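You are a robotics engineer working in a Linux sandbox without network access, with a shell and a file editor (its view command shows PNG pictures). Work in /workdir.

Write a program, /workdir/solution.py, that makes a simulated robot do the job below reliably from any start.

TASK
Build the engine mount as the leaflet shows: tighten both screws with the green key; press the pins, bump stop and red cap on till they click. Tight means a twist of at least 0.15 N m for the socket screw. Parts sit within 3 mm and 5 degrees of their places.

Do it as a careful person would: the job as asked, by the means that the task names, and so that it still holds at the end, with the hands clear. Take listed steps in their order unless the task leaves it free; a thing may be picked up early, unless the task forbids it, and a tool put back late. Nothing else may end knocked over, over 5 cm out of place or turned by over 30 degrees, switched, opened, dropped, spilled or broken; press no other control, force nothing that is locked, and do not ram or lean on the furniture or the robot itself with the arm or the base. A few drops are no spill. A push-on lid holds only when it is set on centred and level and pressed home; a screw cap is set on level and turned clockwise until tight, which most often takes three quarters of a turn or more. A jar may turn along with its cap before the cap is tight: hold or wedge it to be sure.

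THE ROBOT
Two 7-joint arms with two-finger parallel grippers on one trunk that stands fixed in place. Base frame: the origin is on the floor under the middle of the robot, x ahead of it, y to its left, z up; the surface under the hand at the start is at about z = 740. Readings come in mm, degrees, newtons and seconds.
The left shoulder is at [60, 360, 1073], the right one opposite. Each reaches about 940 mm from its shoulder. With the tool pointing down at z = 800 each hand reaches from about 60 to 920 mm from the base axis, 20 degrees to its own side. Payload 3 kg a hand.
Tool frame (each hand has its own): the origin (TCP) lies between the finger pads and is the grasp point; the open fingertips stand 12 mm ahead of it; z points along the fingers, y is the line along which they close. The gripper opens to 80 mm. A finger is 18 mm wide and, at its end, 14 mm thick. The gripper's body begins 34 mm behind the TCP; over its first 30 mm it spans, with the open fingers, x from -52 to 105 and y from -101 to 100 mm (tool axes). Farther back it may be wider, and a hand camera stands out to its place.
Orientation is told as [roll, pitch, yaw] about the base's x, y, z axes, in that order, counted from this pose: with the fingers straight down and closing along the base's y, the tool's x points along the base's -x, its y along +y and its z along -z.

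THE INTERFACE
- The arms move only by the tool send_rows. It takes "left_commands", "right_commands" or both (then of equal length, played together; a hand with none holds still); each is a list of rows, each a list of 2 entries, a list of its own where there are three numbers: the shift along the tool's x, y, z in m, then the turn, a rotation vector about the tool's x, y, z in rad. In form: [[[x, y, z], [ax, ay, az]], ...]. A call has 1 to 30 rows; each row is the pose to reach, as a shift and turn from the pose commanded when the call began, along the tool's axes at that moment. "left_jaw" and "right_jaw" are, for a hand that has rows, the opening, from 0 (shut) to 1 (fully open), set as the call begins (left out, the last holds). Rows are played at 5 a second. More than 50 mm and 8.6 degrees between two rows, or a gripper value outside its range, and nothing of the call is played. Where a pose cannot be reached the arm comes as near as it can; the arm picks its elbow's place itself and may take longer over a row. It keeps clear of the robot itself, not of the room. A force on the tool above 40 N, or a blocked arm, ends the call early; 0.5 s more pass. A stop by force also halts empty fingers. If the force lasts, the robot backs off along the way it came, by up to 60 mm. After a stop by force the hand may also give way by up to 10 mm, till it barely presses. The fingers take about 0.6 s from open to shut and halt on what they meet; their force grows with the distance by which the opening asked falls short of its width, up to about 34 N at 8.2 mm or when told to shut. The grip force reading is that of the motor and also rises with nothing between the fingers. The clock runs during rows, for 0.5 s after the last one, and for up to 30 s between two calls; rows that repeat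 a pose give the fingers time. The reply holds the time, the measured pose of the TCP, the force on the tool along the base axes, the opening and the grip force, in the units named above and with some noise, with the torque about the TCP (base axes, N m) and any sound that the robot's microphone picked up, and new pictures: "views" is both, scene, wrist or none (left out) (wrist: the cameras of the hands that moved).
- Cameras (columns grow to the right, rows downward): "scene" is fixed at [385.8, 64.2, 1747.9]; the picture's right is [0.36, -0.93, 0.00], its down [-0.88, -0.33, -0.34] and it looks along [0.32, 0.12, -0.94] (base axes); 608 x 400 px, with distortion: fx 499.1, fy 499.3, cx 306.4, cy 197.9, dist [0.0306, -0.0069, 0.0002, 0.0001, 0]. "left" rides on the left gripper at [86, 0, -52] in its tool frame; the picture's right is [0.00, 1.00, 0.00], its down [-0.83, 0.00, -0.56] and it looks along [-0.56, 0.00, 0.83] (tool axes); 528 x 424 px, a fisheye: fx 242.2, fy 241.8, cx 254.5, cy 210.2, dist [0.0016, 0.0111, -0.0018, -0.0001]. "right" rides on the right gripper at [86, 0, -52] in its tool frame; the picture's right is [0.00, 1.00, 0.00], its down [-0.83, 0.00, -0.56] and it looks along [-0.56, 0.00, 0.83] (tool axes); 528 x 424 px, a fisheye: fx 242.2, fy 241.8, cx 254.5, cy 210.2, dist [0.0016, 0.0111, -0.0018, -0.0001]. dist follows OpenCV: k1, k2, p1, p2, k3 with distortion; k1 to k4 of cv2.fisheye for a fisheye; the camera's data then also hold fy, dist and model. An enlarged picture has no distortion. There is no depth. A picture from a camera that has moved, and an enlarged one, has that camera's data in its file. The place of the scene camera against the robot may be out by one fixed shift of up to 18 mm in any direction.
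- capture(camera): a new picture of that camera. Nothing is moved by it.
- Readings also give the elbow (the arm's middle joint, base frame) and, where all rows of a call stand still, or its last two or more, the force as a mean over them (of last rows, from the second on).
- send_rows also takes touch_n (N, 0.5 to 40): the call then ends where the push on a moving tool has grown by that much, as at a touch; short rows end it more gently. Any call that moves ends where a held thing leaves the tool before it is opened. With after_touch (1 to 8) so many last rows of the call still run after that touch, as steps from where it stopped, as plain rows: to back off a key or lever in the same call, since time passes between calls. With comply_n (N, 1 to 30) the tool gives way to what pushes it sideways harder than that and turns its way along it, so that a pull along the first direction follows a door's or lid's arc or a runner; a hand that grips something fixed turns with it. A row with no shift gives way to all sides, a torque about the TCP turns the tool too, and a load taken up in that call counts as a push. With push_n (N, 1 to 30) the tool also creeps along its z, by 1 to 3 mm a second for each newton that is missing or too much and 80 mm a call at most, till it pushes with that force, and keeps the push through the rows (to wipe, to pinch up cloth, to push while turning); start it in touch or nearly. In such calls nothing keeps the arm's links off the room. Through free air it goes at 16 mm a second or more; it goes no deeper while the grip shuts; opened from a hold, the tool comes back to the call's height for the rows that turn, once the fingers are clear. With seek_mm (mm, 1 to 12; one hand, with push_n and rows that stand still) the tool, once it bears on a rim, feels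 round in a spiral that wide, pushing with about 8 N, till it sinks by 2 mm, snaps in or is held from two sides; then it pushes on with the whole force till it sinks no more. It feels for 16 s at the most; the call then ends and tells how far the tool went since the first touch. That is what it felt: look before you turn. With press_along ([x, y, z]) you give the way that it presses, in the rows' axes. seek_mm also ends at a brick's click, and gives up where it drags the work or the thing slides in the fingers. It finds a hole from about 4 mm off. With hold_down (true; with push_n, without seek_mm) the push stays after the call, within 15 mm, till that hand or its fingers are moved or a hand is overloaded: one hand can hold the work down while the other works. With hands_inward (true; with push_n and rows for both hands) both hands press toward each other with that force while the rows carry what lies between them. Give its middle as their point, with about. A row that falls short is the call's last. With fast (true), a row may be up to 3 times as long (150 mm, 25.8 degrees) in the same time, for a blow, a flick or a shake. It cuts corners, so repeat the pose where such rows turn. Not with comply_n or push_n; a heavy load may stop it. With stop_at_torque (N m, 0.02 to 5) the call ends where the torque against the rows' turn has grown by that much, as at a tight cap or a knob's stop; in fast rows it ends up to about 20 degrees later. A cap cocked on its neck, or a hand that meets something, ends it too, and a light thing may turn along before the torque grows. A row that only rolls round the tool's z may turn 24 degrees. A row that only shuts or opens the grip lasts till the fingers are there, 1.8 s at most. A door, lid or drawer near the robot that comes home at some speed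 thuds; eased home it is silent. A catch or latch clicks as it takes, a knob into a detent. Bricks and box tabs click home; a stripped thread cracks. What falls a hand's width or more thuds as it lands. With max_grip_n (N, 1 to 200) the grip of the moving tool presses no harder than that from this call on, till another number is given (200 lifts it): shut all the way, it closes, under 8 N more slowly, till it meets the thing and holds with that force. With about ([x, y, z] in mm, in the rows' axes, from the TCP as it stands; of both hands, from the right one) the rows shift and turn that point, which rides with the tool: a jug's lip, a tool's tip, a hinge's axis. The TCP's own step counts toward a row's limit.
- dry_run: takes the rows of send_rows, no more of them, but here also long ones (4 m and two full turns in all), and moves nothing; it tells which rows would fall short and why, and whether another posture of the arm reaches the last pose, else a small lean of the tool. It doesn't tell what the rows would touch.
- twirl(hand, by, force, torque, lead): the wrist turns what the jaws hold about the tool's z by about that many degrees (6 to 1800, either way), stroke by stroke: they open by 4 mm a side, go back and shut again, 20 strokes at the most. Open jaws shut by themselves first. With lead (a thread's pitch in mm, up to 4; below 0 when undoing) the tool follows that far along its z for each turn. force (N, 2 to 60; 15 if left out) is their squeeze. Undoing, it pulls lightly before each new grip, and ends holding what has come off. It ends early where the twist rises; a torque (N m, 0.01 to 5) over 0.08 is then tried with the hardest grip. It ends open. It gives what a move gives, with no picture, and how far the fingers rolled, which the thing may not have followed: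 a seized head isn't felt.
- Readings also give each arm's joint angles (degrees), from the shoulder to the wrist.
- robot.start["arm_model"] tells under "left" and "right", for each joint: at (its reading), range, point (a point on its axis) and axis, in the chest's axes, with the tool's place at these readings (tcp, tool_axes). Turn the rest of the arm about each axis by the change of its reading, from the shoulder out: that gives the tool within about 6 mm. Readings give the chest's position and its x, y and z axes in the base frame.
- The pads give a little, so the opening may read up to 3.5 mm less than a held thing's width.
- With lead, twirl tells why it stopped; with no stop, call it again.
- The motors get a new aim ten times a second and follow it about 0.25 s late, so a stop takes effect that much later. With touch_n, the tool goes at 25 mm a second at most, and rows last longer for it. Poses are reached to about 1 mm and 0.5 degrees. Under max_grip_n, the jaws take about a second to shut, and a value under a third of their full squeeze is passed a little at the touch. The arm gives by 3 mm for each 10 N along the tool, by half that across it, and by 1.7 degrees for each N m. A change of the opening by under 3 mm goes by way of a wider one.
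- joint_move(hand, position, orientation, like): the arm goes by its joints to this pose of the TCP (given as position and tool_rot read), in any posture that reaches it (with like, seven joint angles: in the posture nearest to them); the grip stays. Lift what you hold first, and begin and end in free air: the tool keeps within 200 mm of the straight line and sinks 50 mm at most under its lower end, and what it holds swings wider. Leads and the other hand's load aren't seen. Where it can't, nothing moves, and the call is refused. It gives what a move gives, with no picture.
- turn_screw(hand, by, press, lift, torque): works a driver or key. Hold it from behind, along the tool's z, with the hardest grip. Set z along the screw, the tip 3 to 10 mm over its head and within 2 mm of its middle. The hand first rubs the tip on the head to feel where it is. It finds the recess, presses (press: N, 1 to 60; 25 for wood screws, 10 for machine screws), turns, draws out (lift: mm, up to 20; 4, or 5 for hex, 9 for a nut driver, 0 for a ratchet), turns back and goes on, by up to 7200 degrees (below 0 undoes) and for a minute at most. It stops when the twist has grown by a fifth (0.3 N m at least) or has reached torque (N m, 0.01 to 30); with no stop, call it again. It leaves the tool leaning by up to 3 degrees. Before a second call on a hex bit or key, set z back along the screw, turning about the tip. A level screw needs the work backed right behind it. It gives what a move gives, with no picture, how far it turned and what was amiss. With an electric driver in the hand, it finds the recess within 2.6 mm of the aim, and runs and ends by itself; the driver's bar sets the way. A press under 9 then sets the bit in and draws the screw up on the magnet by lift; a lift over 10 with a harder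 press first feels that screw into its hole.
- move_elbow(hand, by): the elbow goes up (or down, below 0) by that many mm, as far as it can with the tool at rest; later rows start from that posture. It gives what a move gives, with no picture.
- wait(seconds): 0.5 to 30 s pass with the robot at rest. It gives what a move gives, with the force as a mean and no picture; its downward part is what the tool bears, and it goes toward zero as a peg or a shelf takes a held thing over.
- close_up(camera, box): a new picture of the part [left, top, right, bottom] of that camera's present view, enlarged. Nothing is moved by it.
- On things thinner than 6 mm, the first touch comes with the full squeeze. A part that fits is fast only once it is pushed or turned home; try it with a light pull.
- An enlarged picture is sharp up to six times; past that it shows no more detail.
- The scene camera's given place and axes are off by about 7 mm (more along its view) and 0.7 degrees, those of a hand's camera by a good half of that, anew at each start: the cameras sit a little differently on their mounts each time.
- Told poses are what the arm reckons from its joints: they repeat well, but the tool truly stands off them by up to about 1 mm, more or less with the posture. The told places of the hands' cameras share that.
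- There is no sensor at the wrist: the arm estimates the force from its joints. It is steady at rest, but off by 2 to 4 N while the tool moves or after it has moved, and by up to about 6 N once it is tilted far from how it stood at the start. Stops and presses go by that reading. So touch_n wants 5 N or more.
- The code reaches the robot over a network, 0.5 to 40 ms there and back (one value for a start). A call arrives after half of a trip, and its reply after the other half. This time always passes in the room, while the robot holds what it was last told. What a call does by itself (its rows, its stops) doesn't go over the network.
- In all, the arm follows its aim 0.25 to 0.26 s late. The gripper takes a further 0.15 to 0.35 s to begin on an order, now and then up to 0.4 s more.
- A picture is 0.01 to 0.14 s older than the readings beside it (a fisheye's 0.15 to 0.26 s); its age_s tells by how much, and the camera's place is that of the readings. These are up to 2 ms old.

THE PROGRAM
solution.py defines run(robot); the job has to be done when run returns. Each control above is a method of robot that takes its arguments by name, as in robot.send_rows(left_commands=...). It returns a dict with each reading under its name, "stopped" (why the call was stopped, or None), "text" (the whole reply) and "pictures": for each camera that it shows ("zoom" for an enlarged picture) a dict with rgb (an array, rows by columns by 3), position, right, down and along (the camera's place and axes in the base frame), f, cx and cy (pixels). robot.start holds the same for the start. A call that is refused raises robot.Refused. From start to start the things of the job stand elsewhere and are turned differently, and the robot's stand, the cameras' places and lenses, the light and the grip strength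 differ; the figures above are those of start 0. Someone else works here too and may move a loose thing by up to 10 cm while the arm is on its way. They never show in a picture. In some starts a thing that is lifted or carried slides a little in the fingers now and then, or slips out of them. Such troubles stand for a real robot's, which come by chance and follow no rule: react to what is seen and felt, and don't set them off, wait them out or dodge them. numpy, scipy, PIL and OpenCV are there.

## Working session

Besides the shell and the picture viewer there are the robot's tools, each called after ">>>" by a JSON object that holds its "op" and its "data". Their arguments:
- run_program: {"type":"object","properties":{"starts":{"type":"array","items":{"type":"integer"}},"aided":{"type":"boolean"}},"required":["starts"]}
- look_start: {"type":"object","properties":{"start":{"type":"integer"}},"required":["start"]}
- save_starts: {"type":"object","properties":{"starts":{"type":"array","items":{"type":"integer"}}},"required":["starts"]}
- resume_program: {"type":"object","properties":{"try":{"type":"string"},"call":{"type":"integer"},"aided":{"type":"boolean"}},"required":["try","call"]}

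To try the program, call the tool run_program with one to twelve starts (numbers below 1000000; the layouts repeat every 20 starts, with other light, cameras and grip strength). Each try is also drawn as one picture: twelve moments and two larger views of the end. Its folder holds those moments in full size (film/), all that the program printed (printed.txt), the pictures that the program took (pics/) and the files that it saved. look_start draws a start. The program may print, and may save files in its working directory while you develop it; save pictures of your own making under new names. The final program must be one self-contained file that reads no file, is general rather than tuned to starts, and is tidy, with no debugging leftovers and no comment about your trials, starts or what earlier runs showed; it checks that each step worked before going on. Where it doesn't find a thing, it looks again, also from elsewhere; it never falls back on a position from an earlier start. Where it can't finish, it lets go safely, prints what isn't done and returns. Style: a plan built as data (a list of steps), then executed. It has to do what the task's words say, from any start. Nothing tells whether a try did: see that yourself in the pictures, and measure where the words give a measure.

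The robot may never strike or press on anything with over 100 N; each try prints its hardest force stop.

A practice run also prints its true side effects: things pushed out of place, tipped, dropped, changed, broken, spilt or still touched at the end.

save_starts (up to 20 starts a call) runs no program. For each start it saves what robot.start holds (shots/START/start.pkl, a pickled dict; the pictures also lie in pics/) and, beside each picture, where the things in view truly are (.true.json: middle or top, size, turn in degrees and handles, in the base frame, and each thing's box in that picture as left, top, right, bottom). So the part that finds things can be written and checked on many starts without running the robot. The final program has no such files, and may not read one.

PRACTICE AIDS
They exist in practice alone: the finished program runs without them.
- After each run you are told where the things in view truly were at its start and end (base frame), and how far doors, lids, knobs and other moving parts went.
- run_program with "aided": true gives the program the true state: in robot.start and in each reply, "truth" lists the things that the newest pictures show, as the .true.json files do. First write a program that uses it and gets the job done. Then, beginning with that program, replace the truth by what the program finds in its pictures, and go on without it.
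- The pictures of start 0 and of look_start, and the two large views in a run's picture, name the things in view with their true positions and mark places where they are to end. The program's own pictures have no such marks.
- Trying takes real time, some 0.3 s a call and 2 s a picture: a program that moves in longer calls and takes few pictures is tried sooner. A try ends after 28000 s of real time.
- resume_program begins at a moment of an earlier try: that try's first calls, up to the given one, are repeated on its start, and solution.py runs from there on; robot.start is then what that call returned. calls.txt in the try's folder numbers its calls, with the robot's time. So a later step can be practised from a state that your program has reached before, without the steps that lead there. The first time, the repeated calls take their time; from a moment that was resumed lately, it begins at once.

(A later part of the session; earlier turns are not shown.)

```bash
cd /workdir && sed -n 1,330p src/60_job.py
```

```text
# ---------------------------------------------------------------- the job

@dataclass(eq=False)
class Seat:
    """Where a part goes, in the fixture's frame.

    marks show the way, as (shape, place from the seat). The part goes in by depth, finish brings it home, and the
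    fingers let it go so far short of its seat. inner shows the seat itself where the mark is only its mouth.
    """
    name: str
    kind: Kind
    place: np.ndarray
    marks: list
    depth: float
    finish: object
    short: float = 0
    inner: object = None


class Job:
    def __init__(self, robot):
        self.hands = {side: Hand(robot, side) for side in SHOULDER}
        self.bench, self.fitted = Bench([]), {}
        self.fixture = self.tray = self.stand = self.key = None

    def loose(self, *kinds):
        return [thing for thing in self.bench.things if thing.kind in kinds and thing not in self.fitted.values()]

    # ------------------------------------------------------------ moving about

    def park(self, hand):
        home = np.array([430, np.sign(SHOULDER[hand.side][1]) * 460, 1040, 180, 0])
        if np.linalg.norm(hand.aim - home[:3]) > 3:
            self.sweep(hand, home, TABLE + 160)

    def sweep(self, hand, goal, height, **options):
        """Goes up to a height if the hand is lower, and over to (x, y, z, heading, lean)."""
        if hand.aim[2] < height - 1 and hand.move(at_height(hand.aim, height), step=25):
            raise Trouble("the hand was stopped on its way up")
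        if hand.follow(route(hand.side, hand.stance, goal, hand.load is not None), **options):
            raise Trouble("the hand was stopped on its way")
        if np.linalg.norm(hand.tcp - hand.aim) > 2.5:
            note("OFF AIM", goal, hand.tcp - hand.aim, rotation_vector(hand.axes @ hand.aim_axes.T), hand=hand, text=True)
        if "out of reach" not in hand.reply["text"]:
            hand.recentre()
        elif np.linalg.norm(hand.tcp - hand.aim) > 4:
            raise Trouble("the arm doesn't reach that far")

    def travel(self, hand, tcp, heading, lean, height=TABLE + 140, **options):
        """Brings a hand over a place, with the other one out of its way, and down to it."""
        for other in self.hands.values():
            if other is not hand:
                self.park(other)
        self.sweep(hand, [*tcp[:2], max(tcp[2], height), heading, lean], height, **options)
        if tcp[2] < height and hand.move(tcp, step=20, touch_n=15):
            raise Trouble("the hand was stopped on its way down")

    def look_down_on(self, hand, point, heading, lean, reach=12):
        """A picture of a point from as nearly overhead as the empty hand gets, turned little from this heading."""
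        share, turn, tilt = np.array(list(itertools.product((1, 0.8, 0.6, 0.3, 0), range(-90, 91, 15), (0, 10, 20, 30)))).T
        aside = (tool_axes(heading + turn, tilt) @ hand.camera_place) * [1, 1, 0]
        tcps = at_height(point, max(TABLE + 140, point[2] + 45)) - share[:, None] * aside
        cost = (np.abs(turn) + np.abs(tilt - lean)) / 100 - 1.5 * share - 3 * np.minimum(ease(hand.side, tcps, heading + turn, tilt), 0.8)
        best = cost.argmin()
        self.travel(hand, tcps[best], heading + turn[best], tilt[best], opening=80)
        return hand.look(point + reach * CUBE)

    # ------------------------------------------------------------ looking round

    def overview(self):
        """Pictures of the whole table by each hand."""
        pictures = {}
        for side, hand in self.hands.items():
            pictures[side] = []
            for y in np.sign(SHOULDER[side][1]) * np.array([470, 280, 90]):
                self.travel(hand, np.array([700, y, 1010]), 180, 0, opening=80, rest=2)
                pictures[side].append(hand.look([[x, y + dy, TABLE] for x in (560, 950) for dy in (-190, 190)]))
            if hand.table_tint is None:
                hand.table_tint = np.median([tint(picture.rgb) for picture in pictures[side]], axis=(0, 1, 2))
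        return pictures

    def corrected(self, pictures):
        return [Picture(picture.data, self.hands[side].mount, picture.blocks, self.hands[side].table_tint)
                for side in pictures for picture in pictures[side]]

    def calibrate(self, hand, fixture):
        """Finds how the camera sits on the hand, and where the fingers truly meet."""
        offset = fixture.position - SHOULDER[hand.side]
        inward, way = bearing(offset) + 180, np.sign(SHOULDER[hand.side][1])
        pictures = []
        for turn, lean, back, aside in ((0, -15, 70, 0), (-70, 0, 90, 70), (0, 10, 150, 0), (0, 0, 70, -110),
                                        (80, 0, 70, -60), (150, 12, 70, 0)):
            reach = min(np.hypot(*offset[:2]) - back, 790 - back)
            tcp = at_height(SHOULDER[hand.side] + spin(inward + 180) @ [reach, way * aside, 0], 935)
            self.travel(hand, tcp, inward - way * turn, lean, rest=2)
            pictures.append(hand.look(Thing(FIXTURE, fixture).frame(6)))
        hand.mount = fit_camera(pictures, fixture)
        hand.grip(0)
        picture = hand.look(hand.tool.outward(14 * CUBE))
        picture.blocks = []
        pose = search(finger_shape, picture, [hand.tool], grid([0, 4, 0], 0.2, hand.axes), 0.3)
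        pose, share = refine(finger_shape, [picture], pose, [0, 2, 0, 0, 0, 0], 0.5)
        hand.finger_offset = hand.tool.inward(pose.position) * (share > 0.35)
        note("fingers", hand.finger_offset, share)
        hand.grip(80)

    def find(self, kind, pictures, count, base=0.0):
        """The likeliest things of a kind that stand free of the known ones."""
        rated = []
        for pose, likeness in candidates(kind, pictures, 0.5, base):
            if all(thing.clearance(pose.position[None])[0] > 0 for thing in self.bench.things):
                pose, share = fit_standing(kind, pictures, pose)
                rated.append((likeness * share, Thing(kind, pose)))
        rated.sort(key=lambda entry: -entry[0])
        note("found", kind.name, *(f"{rating:.2f}{thing.pose.position[:2]}" for rating, thing in rated[:count + 1]))
        things = [thing for rating, thing in rated[:count] if rating > 0.2]
        self.bench.things += things
        return things

    def set_out(self):
        """Calibrates both hands on the fixture, and finds the workplace and all parts."""
        overview = self.overview()
        rough = candidates(FIXTURE, self.corrected(overview), 0.4)
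        if not rough:
            raise Trouble("the fixture is not in sight")
        for hand in reversed(self.hands.values()):
            self.calibrate(hand, rough[0][0])
        pictures = self.corrected(overview)
        self.bench.things = []
        found = [self.find(kind, pictures, 1, base) for kind, base in ((FIXTURE, 0), (TRAY, 0), (KEY, 4))]
        if not all(found):
            raise Trouble("the fixture, the tray or the key is not in sight")
        self.fixture, self.tray, self.key = (things[0] for things in found)
        label = [sum(picture.shows("yellow", self.fixture.pose.outward([[[x, 0, 20]]])).sum() for picture in pictures)
                 for x in (-22, 22)]
        self.fixture.pose = self.fixture.pose.spun(180 * (label[1] > label[0]))
        self.stand = Thing(STAND, fit_standing(STAND, pictures, self.key.pose.at(-4 * UP))[0])
        self.survey(pictures)

    def wanted(self, kind):
        """How many parts of a kind are still to be fitted."""
        return sum(seat.kind is kind and seat.name not in self.fitted for seat in SEATS)

    def survey(self, pictures=None):
        """Finds the parts that are not fitted yet, and what else is on the table."""
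        pictures = pictures or self.corrected(self.overview())
        self.bench.things = [self.fixture, self.tray, self.stand, self.key, *self.fitted.values()]
        for kind in (ARM, PLATE, RING, BUSH, CAP):
            if self.wanted(kind):
                self.find(kind, pictures, self.wanted(kind))
        if self.wanted(STOP):
            self.survey_tray()
        self.bench.clutter, self.bench.bare = clutter_map(pictures, self.bench.things)
        note("clutter", bench=self.bench)

    def survey_tray(self):
        hand = self.hands["left" if self.tray.pose.position[1] > 0 else "right"]
        pictures = []
        for ahead in (75, 5):
            self.travel(hand, at_height(self.tray.pose.position + [ahead, 0, 0], 885), 180, 0, rest=2)
            pictures.append(hand.look(self.tray.frame(0)[:8], self.tray.blocks(-0.5)))
        holes = [self.tray.pose.at(hole) for hole in TRAY_HOLES]
        for kind in filter(self.wanted, (STOP, SCREW, PIN)):
            fits = sorted(((*fit_standing(kind, pictures, hole), hole) for hole in holes), key=lambda entry: -entry[1])
            note("tray", kind.name, *(f"{share:.2f}{pose.position[:2]}" for pose, share, hole in fits[:3]))
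            for pose, share, hole in fits[:self.wanted(kind)]:
                if share > 0.25:
                    self.bench.things.append(Thing(kind, pose))
                    holes = [other for other in holes if other is not hole]

    # ------------------------------------------------------------ taking things and setting them down

    def pick(self, thing, stance):
        """Looks at a thing from close by, grips it and draws it free."""
        hand, kind, grip = self.hands[stance.side], thing.kind, stance.grip

        def holding_point(pose, heading):
            return pose.outward(grip.point(stance.lean)) - tool_axes(heading, stance.lean) @ hand.finger_offset

        above = holding_point(thing.pose, stance.heading) + 40 * UP
        self.travel(hand, above, stance.heading, stance.lean, travel_height(kind, grip, stance.lean), opening=grip.width + 8)
        picture = hand.look(thing.frame(7), self.bench.hiding(thing.pose.position, [thing]))
        pose, share = fit_standing(kind, [picture], thing.pose, 5)
        note("pick", kind.name, stance, pose.position, pose.position - thing.pose.position, share, show=(picture, kind.shape, pose))
        if share < 0.3:
            raise Trouble(f"the {kind.name} is no longer where it was")
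        heading = stance.heading + wrap(pose.yaw - thing.pose.yaw)
        thing.pose = pose if kind.period else Pose(pose.position, spin(heading))
        tcp = holding_point(pose, heading)
        hand.move(at_height(tcp, above[2] - 10), heading)
        if hand.move(tcp, step=5, touch_n=10) and hand.tcp[2] > tcp[2] + 2.5:
            raise Trouble(f"the fingers met something beside the {kind.name}")
        hand.load, hand.hold, hand.held = thing, grip, hand.tool.relative(thing.pose)
        hand.grip(0, 5)
        note("gripped", hand=hand)
        if not hand.holds():
            hand.load = None
            hand.grip(grip.width + 8)
            raise Trouble(f"the fingers missed the {kind.name}")
        hand.held.position[1] += hand.finger_offset[1] - hand.held.outward(grip.point(stance.lean))[1]
        way_out = self.way_out(thing)
        if way_out.any() and hand.move(hand.aim + way_out, step=5):
            raise Trouble(f"the {kind.name} didn't come free")

    def way_out(self, thing):
        """The shift that draws a thing out of its hole, or from under what overhangs it."""
        if thing.pose.position[2] > TABLE + 1:
            return (STAND_TOP if thing.kind is KEY else thing.kind.peg) * UP
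        roofs, shifts = [self.key, *self.fitted.values()], grid([32, 32, 0], 4)
        shifts = shifts[np.linalg.norm(shifts, axis=1).argsort()]
        room = np.min([other.clearance(thing.rim() + shifts[:, None]) for other in roofs], axis=(0, 2))
        shift = shifts[(room > 2).argmax()]
        return shift + UP * shift.any()

    def check_load(self, hand):
        """Measures how the held thing lies in the fingers; tells whether it has slid."""
        kind = hand.load.kind
        if not hand.holds():
            raise Trouble(f"the {kind.name} slipped out of the fingers")
        picture = hand.look(Thing(kind, hand.load_pose).frame(9))
        pivot = Pose(hand.load_pose.outward((hand.hold.tip + kind.height) / 2 * UP), spin(hand.heading))
        inner = pivot.relative(hand.load_pose)
        shape = placed(kind.shape, inner)
        swings = [pivot.changed(np.array([0, 0, 0, 0, angle, 0])) for angle in range(-32, 33, 4)]
        pose = search(shape, picture, swings, grid([7, 0.8, 7], 0.8, pivot.axes), 1.0)
        pose, share = refine(shape, [picture], pose, [2, 1, 2, 0, 4, 0], 1.2)
        change = pivot.relative(pose)
        slid = np.linalg.norm(change.position) > 2.5 or change.tilt > 4
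        note("in hand", "SLID" * int(slid), change.position, rotation_vector(change.axes), share, show=(picture, shape, pose))
        firm = search(shape, picture, [pivot], grid([2, 1.2, 0], 0.4, pivot.axes), 0.6)
        loosely = np.array([0.5, 3, 0.5]) * (kind.period > 0)
        firm, firm_share = refine(shape, [picture], firm, [2, 1, 0, *loosely], 0.8, pivot)
        note("   firm", pivot.relative(firm).position, rotation_vector(pivot.relative(firm).axes), firm_share)
        slid = slid and share > firm_share
        hand.held = hand.tool.relative((pose if slid else firm).carrying(inner))
        return slid

    def stance_for_load(self, hand, goal, heading, sweep=0):
        """The heading and lean with which the held thing is set upright at its goal, near this heading if it may."""
        kind, thing = hand.load.kind, Thing(hand.load.kind, goal)
        lean = np.degrees(np.arctan2(hand.held.axes[0, 2], -hand.held.axes[2, 2]))
        headings = heading + np.arange(-360, 361, 10)
        if kind.period:
            turn = goal.yaw - bearing(tool_axes(heading, lean) @ hand.held.axes[:, 0])
            period = 360 if kind is KEY else kind.period
            headings = heading + wrap(turn, period) + period * np.arange(-2, 3)
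        worths = rate(self.bench, hand.side, thing, hand.tcp_for(goal.position, headings, lean), headings, lean,
                      hand.hold.width + 5, [hand.load], sweep)
        if not worths.any():
            raise Trouble(f"the {kind.name} can't be set there as it lies in the fingers")
        return headings[np.where(worths > 0, worths - np.abs(headings - heading) / 60, -np.inf).argmax()], lean

    def bring(self, hand, goal, heading, above, sweep=0):
        """Carries the held thing to so far above its goal, upright and lined up."""
        height, lean = travel_height(hand.load.kind, hand.hold, hand.lean), hand.lean
        for _ in range(4):
            self.travel(hand, hand.tcp_for(goal.position + (above + 15) * UP, heading, lean), heading, lean, height)
            slid = self.check_load(hand)
            before = heading
            heading, lean = self.stance_for_load(hand, goal, heading, sweep)
            if not slid and abs(heading - before) < 15:
                break
        if hand.move(hand.tcp_for(goal.position + above * UP, heading, lean), heading, lean, step=6, turn=3, touch_n=12):
            raise Trouble(f"the {hand.load.kind.name} was stopped on its way down")

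    def let_go(self, hand):
        """Opens the fingers a little and draws them up."""
        hand.load.pose = Pose(hand.load_pose.position, spin(hand.load_pose.yaw))
        hand.grip(hand.hold.width + 5)
        hand.load = None
        if hand.move(hand.aim + 45 * UP, step=15):
            raise Trouble("the fingers caught on their way up")

    def set_down(self, hand, goal, heading):
        """Sets the held thing on the table, or into the hole that it stands in."""
        thing = hand.load
        self.bring(hand, goal, heading, (STAND_TOP - 4 if thing.kind is KEY else thing.kind.peg) + 3)
        self.slide_home(hand, goal)
        self.let_go(hand)
        thing.pose.position[2] = goal.position[2]

    def carry(self, transfer):
        note("carry", transfer.thing.kind.name, transfer.worth, transfer.goal.position, transfer.pick, transfer.place)
        self.pick(transfer.thing, transfer.pick)
        self.set_down(self.hands[transfer.pick.side], transfer.goal, transfer.place.heading)

    def move_aside(self, thing):
        """Moves a part to a free spot in front of the fixture; tells whether there was a way."""
        near = (thing.pose.position + self.fixture.pose.position) / 2 - [120, 0, 0]
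        transfer = best_stopover(self.bench, thing, ways_to_take(self.bench, thing), near)
        if transfer.thing:
            self.carry(transfer)
        return transfer.thing is not None

    def make_room(self):
        """Moves aside the parts that the finished mount would hem in."""
        mount = [Thing(seat.kind, self.fixture.pose.at(seat.place)) for seat in SEATS if seat.kind in (ARM, PIN, STOP)]
        for thing in self.loose(RING, PLATE, CAP):
            if mount[0].clearance(thing.rim()).min() < 110:
                later = replace(self.bench, things=self.bench.things + mount[:None if thing.kind is CAP else 1])
                worth = max((pick.worth for pick in ways_to_take(later, thing, self.loose(ARM)).values()), default=0)
                note("room", thing.kind.name, thing.pose.position, worth, mount[0].clearance(thing.rim()).min())
                if worth < 0.5 or mount[0].clearance(thing.rim()).min() < 3:
                    self.move_aside(thing)

    # ------------------------------------------------------------ fitting parts

    def choose(self, kind, goal, places):
        """The transfer of a loose part to its seat, nearest part first; parts are moved first if there is no good one."""
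        for _ in range(4):
            loose = sorted(self.loose(kind), key=lambda thing: np.linalg.norm(thing.pose.position - goal.position))
            if not loose:
                raise Trouble(f"no {kind.name} is in sight")
            picks = {thing: ways_to_take(self.bench, thing) for thing in loose}
            direct = [best_transfer(thing, goal, picks[thing], places) for thing in loose]
            best = max(direct, key=lambda transfer: min(transfer.worth, 0.4))
            note("choose", kind.name, *(transfer.worth for transfer in direct), best.pick, best.place)
            if best.worth >= 0.4 or (kind.peg and best.thing):
                return best
            stopover = max((best_stopover(self.bench, thing, picks[thing], goal.position - [130, 0, 0], places)
                            for thing in loose if not kind.peg), key=lambda transfer: transfer.worth, default=Transfer())
            if stopover.worth > best.worth + 0.25:
                self.carry(stopover)
            elif best.thing:
                return best
            elif not any(self.move_aside(other) for thing in loose for other in self.loose(RING, BUSH, ARM, PLATE, CAP)
                         if other is not thing and other.clearance(thing.rim()).min() < 90
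                         and ways_to_take(self.bench, thing, [other])):
```

```bash
cd /workdir && sed -n 330,600p src/60_job.py; cat dev/devtools.py dev/full.py dev/lg.sh dev/off.py dev/view.py dev/t7.py
```

```text
                         and ways_to_take(self.bench, thing, [other])):
                break
        raise Trouble(f"the hands find no way to bring a {kind.name} to its seat")

    def sight(self, hand, seat, goal, stance):
        """Where a seat's mouth and the seat itself are, by its marks."""
        places, shifts = [], []
        for shape, place in seat.marks:
            mark = goal.at(place)
            picture = self.look_down_on(hand, mark.position, stance.heading, stance.lean)
            pose = search(shape, picture, [mark], grid([4, 4, 0], 0.4), 0.5)
            pose, share = refine(shape, [picture], pose, [3, 3, 0, 0, 0, 0], 0.8)
            note("sight", pose.position, pose.position - mark.position, share, show=(picture, shape, pose))
            if share < 0.3:
                raise Trouble(f"the seat for the {seat.kind.name} doesn't show")
            places.append(mark.position)
            shifts.append(pose.position - mark.position)
        turn = wrap(bearing(np.diff(np.add(places, shifts), axis=0)) - bearing(np.diff(places, axis=0))).sum()
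        mouth = Pose(goal.position + np.mean(shifts, axis=0), spin(goal.yaw + turn))
        if seat.inner:
            pose = search(seat.inner, picture, [mouth], grid([2, 2, 0], 0.15), 0.25)
            pose, share = refine(seat.inner, [picture], pose, [2, 2, 0, 0, 0, 0], 0.3)
            note("inner", pose.position - mouth.position, share, show=(picture, seat.inner, pose))
            return mouth, pose if share > 0.4 else mouth
        return mouth, mouth

    def height_above(self, hand, seat, goal, thing):
        """How far above its seat a part shows, and the share of its edges that do."""
        kind, middle = seat.kind, goal.at(seat.depth / 2 * UP)
        frame = np.vstack([Thing(kind, pose).frame(4) for pose in (goal, goal.at(seat.depth * UP))])
        picture = hand.look(frame, self.bench.hiding(goal.position, [thing]))
        pose = search(kind.shape, picture, [middle], grid([0.6, 0.6, seat.depth / 2 + 2], 0.6), 0.8)
        upright = Pose(at_height(goal.position, pose.position[2]), goal.axes)
        pose, share = refine(kind.shape, [picture], pose, [0.1, 0.1, 3, 0, 0, kind.period > 0], 1.0, upright)
        note("placed", pose.position - goal.position, share, show=(picture, kind.shape, pose))
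        return pose.position[2] - goal.position[2], share

    def fit(self, seat):
        """Brings a part to its seat and home."""
        if seat.name in self.fitted:
            return
        kind, goal = seat.kind, self.fixture.pose.at(seat.place)
        sweep = THREAD_SWEEP * (kind is SCREW)
        places = stances(self.bench, Thing(kind, goal.at(seat.short * UP)), 2.5, period=kind.period, sweep=sweep)
        transfer = self.choose(kind, goal, places)
        hand, thing = self.hands[transfer.pick.side], transfer.thing
        mouth, goal = self.sight(hand, seat, goal, transfer.place)
        self.pick(thing, transfer.pick)
        self.bring(hand, mouth.at(seat.short * UP), transfer.place.heading, seat.depth - seat.short + 3, sweep)
        seat.finish(self, hand, goal.at(seat.short * UP))
        self.fitted[seat.name] = thing
        self.let_go(hand)
        self.height_above(hand, seat, goal, thing)
        thing.pose = goal.at(seat.short * UP * (kind is SCREW))

    def slide_home(self, hand, goal):
        """Lowers the held thing all the way, feeling for the way in wherever it sticks."""
        for attempt in range(4):
            hand.lower(goal.position - 1.5 * UP, 8, straight=attempt > 0)
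            if hand.load_pose.position[2] < goal.position[2] + 1.8:
                return
            hand.feel_in(9 + 2 * attempt)
        raise Trouble(f"the {hand.load.kind.name} doesn't go down")

    def press_home(self, hand, goal):
        """Presses the held part in till it clicks."""
        hand.sounds.clear()
        hand.lower(goal.position, 8)
        if hand.load_pose.position[2] > goal.position[2] + 6:
            hand.feel_in(9)
        for force, beyond in ((25, 10), (36, 18)):
            if "snap" not in hand.sounds:
                hand.lower(goal.position - beyond * UP, force, straight=True)
        if "snap" not in hand.sounds:
            raise Trouble(f"the {hand.load.kind.name} didn't click")
        hand.move(hand.tcp)

    def start_thread(self, hand, goal):
        """Sets the held screw into its post and turns it with the fingers till a light pull shows that it has caught."""
        heading = hand.heading
        hand.lower(goal.position + 2 * UP, 8, straight=True)
        if hand.load_pose.position[2] > goal.position[2] + 3.5:
            hand.feel_in(8)
        hand.move(hand.tcp_for(goal.position + 2 * UP))
        for attempt in range(4):
            hand.lower(goal.position - 5 * UP, 7, straight=True)
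            if hand.load_pose.position[2] > goal.position[2] + 1.2:
                hand.feel_in(8)
            resting = hand.load_pose.position
            hand.turn_load(resting - (2 + attempt) * UP, np.linspace(heading, heading - THREAD_SWEEP, 5))
            pressed = hand.tcp
            hand.move(pressed + 4 * UP, step=3, rest=2)
            note("pull", hand.tcp - pressed, resting - goal.position, hand=hand)
            if hand.tcp[2] < pressed[2] + 1.8:
                hand.move(pressed)
                return
            hand.turn_load(resting + UP, np.linspace(heading - THREAD_SWEEP, heading, 5))
        raise Trouble("the screw's thread doesn't catch")

    # ------------------------------------------------------------ the key

    def take_key(self):
        """Looks at how the screws' sockets stand, and takes the key so that it has long strokes over both."""
        screws = [thing for thing in self.fitted.values() if thing.kind is SCREW]

        def rating(stance):
            ranges = [stroke_range(stance.side, screw.pose.outward((HANDLE + 2) * UP), stance.lean) for screw in screws]
            return min((high - low - 9) // 60 + min(comfort, 1.5) for low, high, comfort in ranges) + min(stance.worth, 0.6)

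        stance = max(ways_to_take(self.bench, self.key).values(), key=rating, default=None)
        if stance is None:
            raise Trouble("the hands find no way to take the key")
        hand = self.hands[stance.side]
        for screw in screws:
            low, high, _ = stroke_range(stance.side, screw.pose.outward((HANDLE + 2) * UP), stance.lean)
            picture = self.look_down_on(hand, screw.pose.outward(8 * UP), (low + high) / 2, 0)
            pose = fit_standing(SCREW, [picture], screw.pose, 3)[0]
            pose = search(socket_shape, picture, [pose.spun(turn) for turn in range(-30, 30, 5)], grid([0.3, 0.3, 0], 0.15), 0.3)
            pose, share = refine(socket_shape, [picture], pose, [0.3, 0.3, 0, 0, 0, 10], 0.4)
            note("socket", pose.position, pose.position - screw.pose.position, pose.yaw, share, (low, high), show=(picture, socket_shape, pose))
            screw.pose = pose
        self.pick(self.key, stance)
        return hand

    def enter_socket(self, hand, screw, low, high):
        """Sets the key into a screw's socket, at a heading that leaves a long stroke; tells whether it went in."""
        top = screw.pose.outward(8 * UP)
        fits = hand.heading + screw.pose.yaw - hand.load_pose.yaw - 90
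        heading = high - (high - fits) % 60
        lifted = at_height(top, max(hand.load_pose.position[2], top[2] + 2.5))
        hand.follow([[*hand.tcp_for(at_height(hand.load_pose.position, lifted[2]), hand.heading + 3), hand.heading + 3, hand.lean],
                     *([*hand.tcp_for(lifted, turn), turn, hand.lean] for turn in np.linspace(hand.heading + 3, heading, 9))],
                    step=6, turn=8, rest=2)
        hand.lower(top - (SOCKET_DEPTH + 3) * UP, 7, step=4)
        if hand.load_pose.position[2] > top[2] - 3:
            hand.feel_in(8)
        return abs(hand.load_pose.position[2] - top[2] + SOCKET_DEPTH) < 2.5

    def tighten(self, seat):
        """Turns a screw down with the key, stroke by stroke, till the twist has risen twice running."""
        hand = next((hand for hand in self.hands.values() if hand.load is self.key), None) or self.take_key()
        screw, seated, misses = self.fitted[seat.name], self.fixture.pose.outward(seat.place)[2], 0
        for stroke in range(70):
            if stroke == 0 or misses:
                low, high, _ = stroke_range(hand.side, screw.pose.outward((HANDLE + 2) * UP), hand.lean)
                for _ in range(3):
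                    lean = np.degrees(np.arctan2(hand.held.axes[0, 2], -hand.held.axes[2, 2]))
                    self.travel(hand, hand.tcp_for(screw.pose.outward(24 * UP), high - 30, lean), high - 30, lean,
                                travel_height(KEY, hand.hold, lean))
                    if not self.check_load(hand):
                        break
                lean = np.degrees(np.arctan2(hand.held.axes[0, 2], -hand.held.axes[2, 2]))
                hand.move(hand.tcp_for(screw.pose.outward(11 * UP), hand.heading, lean), lean=lean, step=6)
            if not self.enter_socket(hand, screw, low, high):
                misses += 1
                note("MISS", misses, hand.load_pose.position - screw.pose.position)
                if misses > 5:
                    raise Trouble("the key doesn't go into the socket")
                screw.pose = screw.pose.spun(20 * (misses > 1))
                continue
            misses, tip = 0, hand.load_pose.position
            tight = hand.turn_load(tip - 1.2 * UP, np.linspace(hand.heading, low, 13), stop_at_torque=0.35)
            tip = hand.load_pose.position
            note("stroke", stroke, tight, tip, hand.heading, hand.reading("moment"))
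            screw.pose = Pose(at_height(screw.pose.position, tip[2] + SOCKET_DEPTH - 8), spin(hand.load_pose.yaw + 96))
            if tight and hand.turn_load(tip - UP, hand.heading - np.arange(2, 25, 2), turn=2, stop_at_torque=0.4):
                note("tight", tip[2] + SOCKET_DEPTH - 8 - seated, hand=hand)
                if tip[2] + SOCKET_DEPTH - 8 > seated + 2.5:
                    raise Trouble("the screw jams before it is seated")
                hand.turn_load(tip, [hand.heading + 4])
                hand.move(hand.aim + 15 * UP, step=5)
                return
        raise Trouble("the screw doesn't come tight")

    def return_key(self):
        for hand in self.hands.values():
            if hand.load is self.key:
                self.put_back(hand)

    # ------------------------------------------------------------ when something goes wrong

    def put_back(self, hand):
        """Sets the held thing down where it came from."""
        goal = hand.load.pose
        heading, _ = self.stance_for_load(hand, goal, bearing(goal.position - SHOULDER[hand.side]) + 180)
        self.set_down(hand, goal, heading)

    def recover(self):
        """Empties the hands and looks at the table anew."""
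        for hand in self.hands.values():
            if hand.holds():
                self.put_back(hand)
            hand.load = None
        if self.stand:
            self.survey()

    def carry_out(self, step):
        """Does a step, and tries again after any trouble; tells whether it is done."""
        for attempt in range(5):
            try:
                if attempt:
                    self.recover()
                step.action(self, *step.arguments)
                return True
            except Trouble as trouble:
                print(f"{step.name}: {trouble}")
                note("TROUBLE", trouble)
        return False

    def withdraw(self):
        """Lets go of anything that is still held, and takes the hands away."""
        for hand in self.hands.values():
            with contextlib.suppress(Trouble):
                if hand.holds():
                    self.put_back(hand)
                self.park(hand)


# ---------------------------------------------------------------- the plan

@dataclass
class Step:
    name: str
    action: object
    arguments: tuple = ()


def on_each_post(name, kind, height, short=0.0):
    rise = POST_TOP - height
    return [Seat(f"{name} {number}", kind, post + height * UP, [(post_shape, rise * UP)], rise, Job.slide_home, short)
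            for number, post in enumerate(POSTS, 1)]


def on_both_posts(kind, height):
    marks = [(post_shape, post + (POST_TOP - height) * UP) for post in POSTS]
    return Seat(kind.name, kind, height * UP, marks, POST_TOP - height, Job.slide_home)


def in_deck(name, kind, hole):
    return Seat(name, kind, hole + 30 * UP, [(hole_shape, 0 * UP)], kind.peg, Job.press_home)


THREAD_SWEEP = 40
UNDER_ARM = [*on_each_post("lower ring", RING, 20, short=6), *on_each_post("bush", BUSH, 30)]
STACK = [on_both_posts(ARM, 30), *on_each_post("upper ring", RING, 62), on_both_posts(PLATE, POST_TOP)]
SCREWS = [Seat(f"screw {number}", SCREW, post + (POST_TOP + 5) * UP, [(hole_shape, 0 * UP)], SCREW.peg, Job.start_thread, 7, bore_shape)
          for number, post in enumerate(POSTS, 1)]
ON_DECK = [*(in_deck(f"pin {number}", PIN, hole) for number, hole in enumerate(PIN_HOLES, 1)),
           in_deck(STOP.name, STOP, STOP_HOLE), Seat(CAP.name, CAP, STUD + 30 * UP, [(stud_shape, 16 * UP)], 16, Job.press_home)]
SEATS = UNDER_ARM + STACK + SCREWS + ON_DECK

PLAN = [
    Step("find the parts", Job.set_out),
    *(Step(f"fit the {seat.name}", Job.fit, (seat,)) for seat in UNDER_ARM),
    Step("make room for the cast arm", Job.make_room),
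    *(Step(f"fit the {seat.name}", Job.fit, (seat,)) for seat in STACK + SCREWS),
    *(Step(f"tighten {seat.name}", Job.tighten, (seat,)) for seat in SCREWS),
    Step("put the key back", Job.return_key),
    *(Step(f"press on the {seat.name}", Job.fit, (seat,)) for seat in ON_DECK),
]


def run(robot):
    job, steps = Job(robot), list(PLAN)
    while steps and job.carry_out(steps[0]):
        steps.pop(0)
    job.withdraw()
    print("not done: " + "; ".join(step.name for step in steps) if steps else "the engine mount is built")


import pickle, time
np.set_printoptions(precision=2, suppress=True, linewidth=200)
def rep(h, tag=''):
    L=h.reply
    extra={k:v for k,v in L.items() if k not in('text','pictures','time_s','truth','chest position','chest axes') and not k.startswith(('left_','right_')) and v and 'allow' not in k}
    print(f"{tag} {h.side[0]} t={L['time_s']} p={h.tcp} e={np.round(h.tcp-h.aim,1)} r={np.round(Rotation.from_matrix(h.axes@h.aim_axes.T).as_rotvec(degrees=True),1)} F={h.force} M={h.reading('moment')} w={h.width} g={h.reading('finger_force')} q={np.round(h.reading('joint angles')).astype(int)}",extra or '')
def go(h,p,c,t,**kw):
    return h.follow(route(h.side,[*h.aim,h.heading,h.lean],[*p,c,t],False),**kw)
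def things(r):
    t=r['truth']
    return t['things'] if isinstance(t,dict) else t
def cube(p,r): return np.array(p)+np.array(list(itertools.product([-1,1],repeat=3)))*r
def snap(pic,name,shape=None,pose=None,gain=1.3):
    im=np.clip(pic.rgb[:,:,::-1]*gain,0,255).astype(np.uint8).copy()
    if shape is not None:
        e=visible_edges(shape,pic,pose)
        for u,v in pic.project(pose.outward(e[:,:3])): cv2.circle(im,(int(u*16),int(v*16)),12,(0,0,255),-1,cv2.LINE_AA,4)
    cv2.imwrite(name+'.png',im)
import os, sys, io, traceback
LOG=[]; SHOWN=[0]; NCALL=[0]
def fmt(a):
    if isinstance(a,(float,np.floating)): return f'{a:.2f}'
    if isinstance(a,Stance): return f'<{a.side[0]} c{a.heading:.0f} t{a.lean} w{a.grip.width} tip{a.grip.tip} turn{a.grip.turn} {a.worth:.2f}>'
    return str(a)
def note(*a,show=None,hand=None,text=False,bench=None):
    s=' '.join(fmt(x) for x in a)
    if show is not None:
        SHOWN[0]+=1; n=f'v{SHOWN[0]:03d}_{a[0].replace(" ","_")}'; snap(show[0],n,*show[1:]); s+=f' #{SHOWN[0]}'
    if hand is not None:
        L=hand.reply; extra={k:v for k,v in L.items() if k not in('text','pictures','time_s','truth','chest position','chest axes','stopped') and not k.startswith(('left_','right_')) and v and 'allow' not in k}
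        s+=f" | p={hand.tcp} F={hand.force} M={hand.reading('moment')} w={hand.width} q={np.round(hand.reading('joint angles')).astype(int)} "+' '.join(f'{k[:30]}: {str(v)[:(400 if text else 40)]}' for k,v in extra.items())
    if bench is not None:
        im=np.dstack([np.clip(bench.clutter*2,0,255),bench.bare*90,np.max([t.clearance(CELLS)<=0 for t in bench.things],axis=0)*255]).astype(np.uint8)
        SHOWN[0]+=1; cv2.imwrite(f'v{SHOWN[0]:03d}_map.png',im[::-1,::-1])
    open('log.txt','a').write(f'[{NCALL[0]}] '+s+'\n')
class Counted:
    def __init__(s,r): s.r=r; s.start=r.start; s.Refused=r.Refused
    def __getattr__(s,n):
        f=getattr(s.r,n)
        def g(**k):
            NCALL[0]+=1; r=f(**k)
            for key in r:
                if ('sound' in key or 'hear' in key) and r[key]: note('SOUND',key,r[key])
            st=r.get('stopped')
            if st and not any(w in st for w in ('as much as was asked','bears again','amount asked')): note('STOP',st)
            return r
        return g
KINDS={k.name:k for k in (FIXTURE,TRAY,STAND,KEY,RING,BUSH,ARM,PLATE,SCREW,PIN,STOP,CAP)}
def save(job,name):
    def plain(o,memo):
        if isinstance(o,Kind): return ('@kind',o.name)
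        if isinstance(o,Counted): return ('@robot',)
        if type(o).__name__ in ('Job','Hand','Thing','Pose','Bench','Grip','Stance'):
            if id(o) not in memo:
                memo[id(o)]=m=['@obj',type(o).__name__,None]; m[2]={k:plain(v,memo) for k,v in o.__dict__.items()}
            return memo[id(o)]
        if isinstance(o,dict): return {k:plain(v,memo) for k,v in o.items() if k!='pictures'}
        if isinstance(o,list): return [plain(v,memo) for v in o]
        return o
    pickle.dump((plain(job,{}),NCALL[0]),open(name,'wb'))
def restore(name,robot):
    memo={}
    def real(o):
        if isinstance(o,tuple) and len(o) and isinstance(o[0],str) and o[0]=='@kind': return KINDS[o[1]]
        if isinstance(o,tuple) and len(o) and isinstance(o[0],str) and o[0]=='@robot': return robot
        if isinstance(o,list) and len(o) and isinstance(o[0],str) and o[0]=='@obj':
            if id(o) not in memo:
                memo[id(o)]=x=object.__new__(globals()[o[1]]); x.__dict__.update({k:real(v) for k,v in o[2].items()})
            return memo[id(o)]
        if isinstance(o,dict): return {k:real(v) for k,v in o.items()}
        if isinstance(o,list): return [real(v) for v in o]
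        return o
    j,NCALL[0]=pickle.load(open(name,'rb')); return real(j)
def steps(job,first=0,last=99):
    for i,step in list(enumerate(PLAN))[first:last]:
        if i: save(job,f'state{i}.pkl')
        note('== STEP',i,step.name,'t',job.hands['right'].reply['time_s'])
        try:
            if not job.carry_out(step): print('FAILED',i,step.name); note('FAILED'); break
        except Exception:
            note(traceback.format_exc()); print(traceback.format_exc()[-600:]); return
    else: save(job,f'state{i+1}.pkl')
    if last==99: job.withdraw()
    note('== END')
def run(robot):
    steps(Job(Counted(robot)))
#!/bin/bash
# lg.sh run pattern : compact log
grep -v -e "clutter" -e "gripped" /workdir/runs/$1/log.txt | sed -e 's/ q=\[[^]]*\]//; s/ M=\[[^]]*\]//; s/stopped in row.*//; s/  */ /g; s/\[ /[/g; s/ \]/]/g' | cut -c1-${2:-170}
from view import *
exec(open('/workdir/dev/devtools.py').read())
import core
def note(*a,**k): print(*(fmt(x) for x in a))
core.note=note
def state(run,n): return restore(f'/workdir/runs/{run}/state{n}.pkl',None)
import sys; sys.path.insert(0,'/workdir/dev')
from core import *
import pickle, json, glob
np.set_printoptions(precision=2,suppress=True,linewidth=200)
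def load(f,mount=np.zeros(6)):
    d=json.load(open(f[:-4]+'.json')); d['rgb']=cv2.imread(f)[:,:,::-1]; return Picture(d,mount)
def top(pic,c,half,z,step,grid=10,gain=1):
    c=np.array(c,float)[:2]; half=np.array(half)*np.ones(2)
    x,y=np.meshgrid(np.arange(c[0]-half[0],c[0]+half[0],step),np.arange(c[1]-half[1],c[1]+half[1],step),indexing='ij'); px=pic.project(np.stack([x,y,0*x+z],-1)); im,ok=pic.sample(px),pic.covers(px); im=np.clip(im*ok[...,None]*gain,0,255).astype(np.uint8)[:,:,::-1].copy()
    if grid:
        for a in np.arange(-(half[0]//grid)*grid,half[0],grid):
            for b in np.arange(-(half[1]//grid)*grid,half[1],grid):
                cv2.circle(im,(int(round((b+half[1])/step)),int(round((a+half[0])/step))),1 if (a or b) else 3,(0,0,255),-1)
    return im
def sheet(ims,cols,out='/workdir/tmp/a.png',sc=1):
    ims=[cv2.resize(i,None,fx=sc,fy=sc,interpolation=cv2.INTER_AREA if sc<1 else cv2.INTER_CUBIC) if sc!=1 else i for i in ims]
    h=max(i.shape[0] for i in ims); w=max(i.shape[1] for i in ims); rows=(len(ims)+cols-1)//cols
    M=np.zeros((rows*h,cols*w,3),np.uint8)
    for k,i in enumerate(ims): M[k//cols*h:k//cols*h+i.shape[0],k%cols*w:k%cols*w+i.shape[1]]=i
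    cv2.imwrite(out,M)
def bgr(pic,gain=1): return np.clip(pic.rgb[:,:,::-1]*gain,0,255).astype(np.uint8).copy()
def draw(pic,shape,pose,im=None,col=(0,0,255),sc=1,gain=1):
    if im is None: im=cv2.resize(bgr(pic,gain),None,fx=sc,fy=sc,interpolation=cv2.INTER_CUBIC)
    e=visible_edges(shape,pic,pose)
    for u,v in pic.project(pose.outward(e[:,:3])): cv2.circle(im,(int(round(((u+.5)*sc-.5)*16)),int(round(((v+.5)*sc-.5)*16))),12,col,-1,cv2.LINE_AA,4)
    return im
def pfit(make,x0,pics,reach=1.0,show=None):
    """fit free parameters of an edge model make(x,eye) in world coordinates"""
    x=np.array(x0,float); I=Pose(np.zeros(3))
    for sh in (1,1,.6,.4,.3,.3):
        M=[]
        for p in pics:
            e=make(x,p.position); n=len(e); ok=p.sees(e[:,:3])
            w=max(sh*reach/pixel_size(p,e[0,:3]),1.5)
            f,nr,cl=nearest_edges(p,I,e,w); M.append((p,f,nr,cl*ok/w,x.copy()))
        def res(y):
            return np.concatenate([dot(f-p.project(make(y,p.position)[:,:3]),nr)*cl*2 for p,f,nr,cl,_ in M]+[(y-x0)*.02])
        r=least_squares(res,x,loss='cauchy',f_scale=.5); x=r.x
    return x
def circ(c,r,sign=0,n=60):
    a=np.arange(n)*2*np.pi/n; z=0*a
    return np.column_stack([c[0]+r*np.cos(a),c[1]+r*np.sin(a),c[2]+z,-np.sin(a),np.cos(a),z,z+sign])
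def seg(a,b,sign=0,n=30):
    a,b=np.array(a,float),np.array(b,float); s=np.linspace(.05,.95,n)[:,None]
    return np.column_stack([a+(b-a)*s,np.tile([*unit(b-a),sign],(n,1))])
from view import *
import re,time
def layout(st):
    T={}
    for f in glob.glob(f'/workdir/shots/{st}/pics/*.true.json')+glob.glob(f'/workdir/shots/{st}/*.true.json'):
        j=json.load(open(f)); j=j['things'] if isinstance(j,dict) else j
        for t in j: T[t['name'],tuple(t.get('centre',t.get('middle')))]=t
    return list(T.values())
def bench_of(st):
    T=layout(st); get=lambda n:[t for t in T if n in t['name']]
    if get('bump'): f=np.array(get('bump')[0]['centre'])+[56,181,0]
    else: f=np.array(get('foot')[0]['centre'])
    f[2]=740; F=Pose(f)
    th=[Thing(FIXTURE,F),Thing(TRAY,F.at([-80,-225,0])),Thing(STAND,F.at([40,-220,0])),Thing(KEY,F.at([40,-220,4]))]
    th+=[Thing(k,F.at([x,y,16])) for k,x,y in ((SCREW,-104,-181),(SCREW,-104,-225),(PIN,-104,-269),(PIN,-56,-225),(STOP,-56,-181))]
    for n,k in (('ring',RING),('bush',BUSH),('arm',ARM),('plate',PLATE),('cap',CAP)):
        for t in get(n):
            p=Pose(at_height(t['centre'],740),spin(t['yaw']+90))
            th.append(Thing(k,p.at([24.5,0,0]) if k is ARM else p))
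    cl=np.zeros(CELLS.shape[:2]); cl[(CELLS[...,1]>f[1]+400)&(CELLS[...,0]>640)]=50
    cl=np.maximum(cl,1.7*(CELLS[...,0]-945))
    return Bench(th,cl,cl<=0),F
def fm(s): return f"{s.side[0]}c{s.heading:.0f}t{s.lean}/{s.worth:.2f}" if s else '-'
if __name__=='__main__':
  for st in map(int,sys.argv[1:]):
    b,F=bench_of(st); t=[t for t in b.things if t.kind is ARM][0]
    b.things=[x for x in b.things if x.kind is not BUSH]
    goal=F.at(30*UP); t0=time.time()
    pl=stances(b,Thing(ARM,goal),2.5); pk=ways_to_take(b,t); d=best_transfer(t,goal,pk,pl)
    out=f"{st} foot{F.position[:2]} arm{t.pose.position[:2].round()} bestplace {fm(max(pl.values(),key=lambda s:s.worth,default=None))} bestpick {fm(max(pk.values(),key=lambda s:s.worth,default=None))} direct {d.worth:.2f} {fm(d.pick)} {fm(d.place)}"
    if d.worth<.4 and pl:
        s=best_stopover(b,t,pk,goal.position-[130,0,0],pl); out+=f" STOP {s.worth:.2f} {s.goal and s.goal.position[:2]} {fm(s.pick)} {fm(s.place)}"
    print(out,round(time.time()-t0))
```

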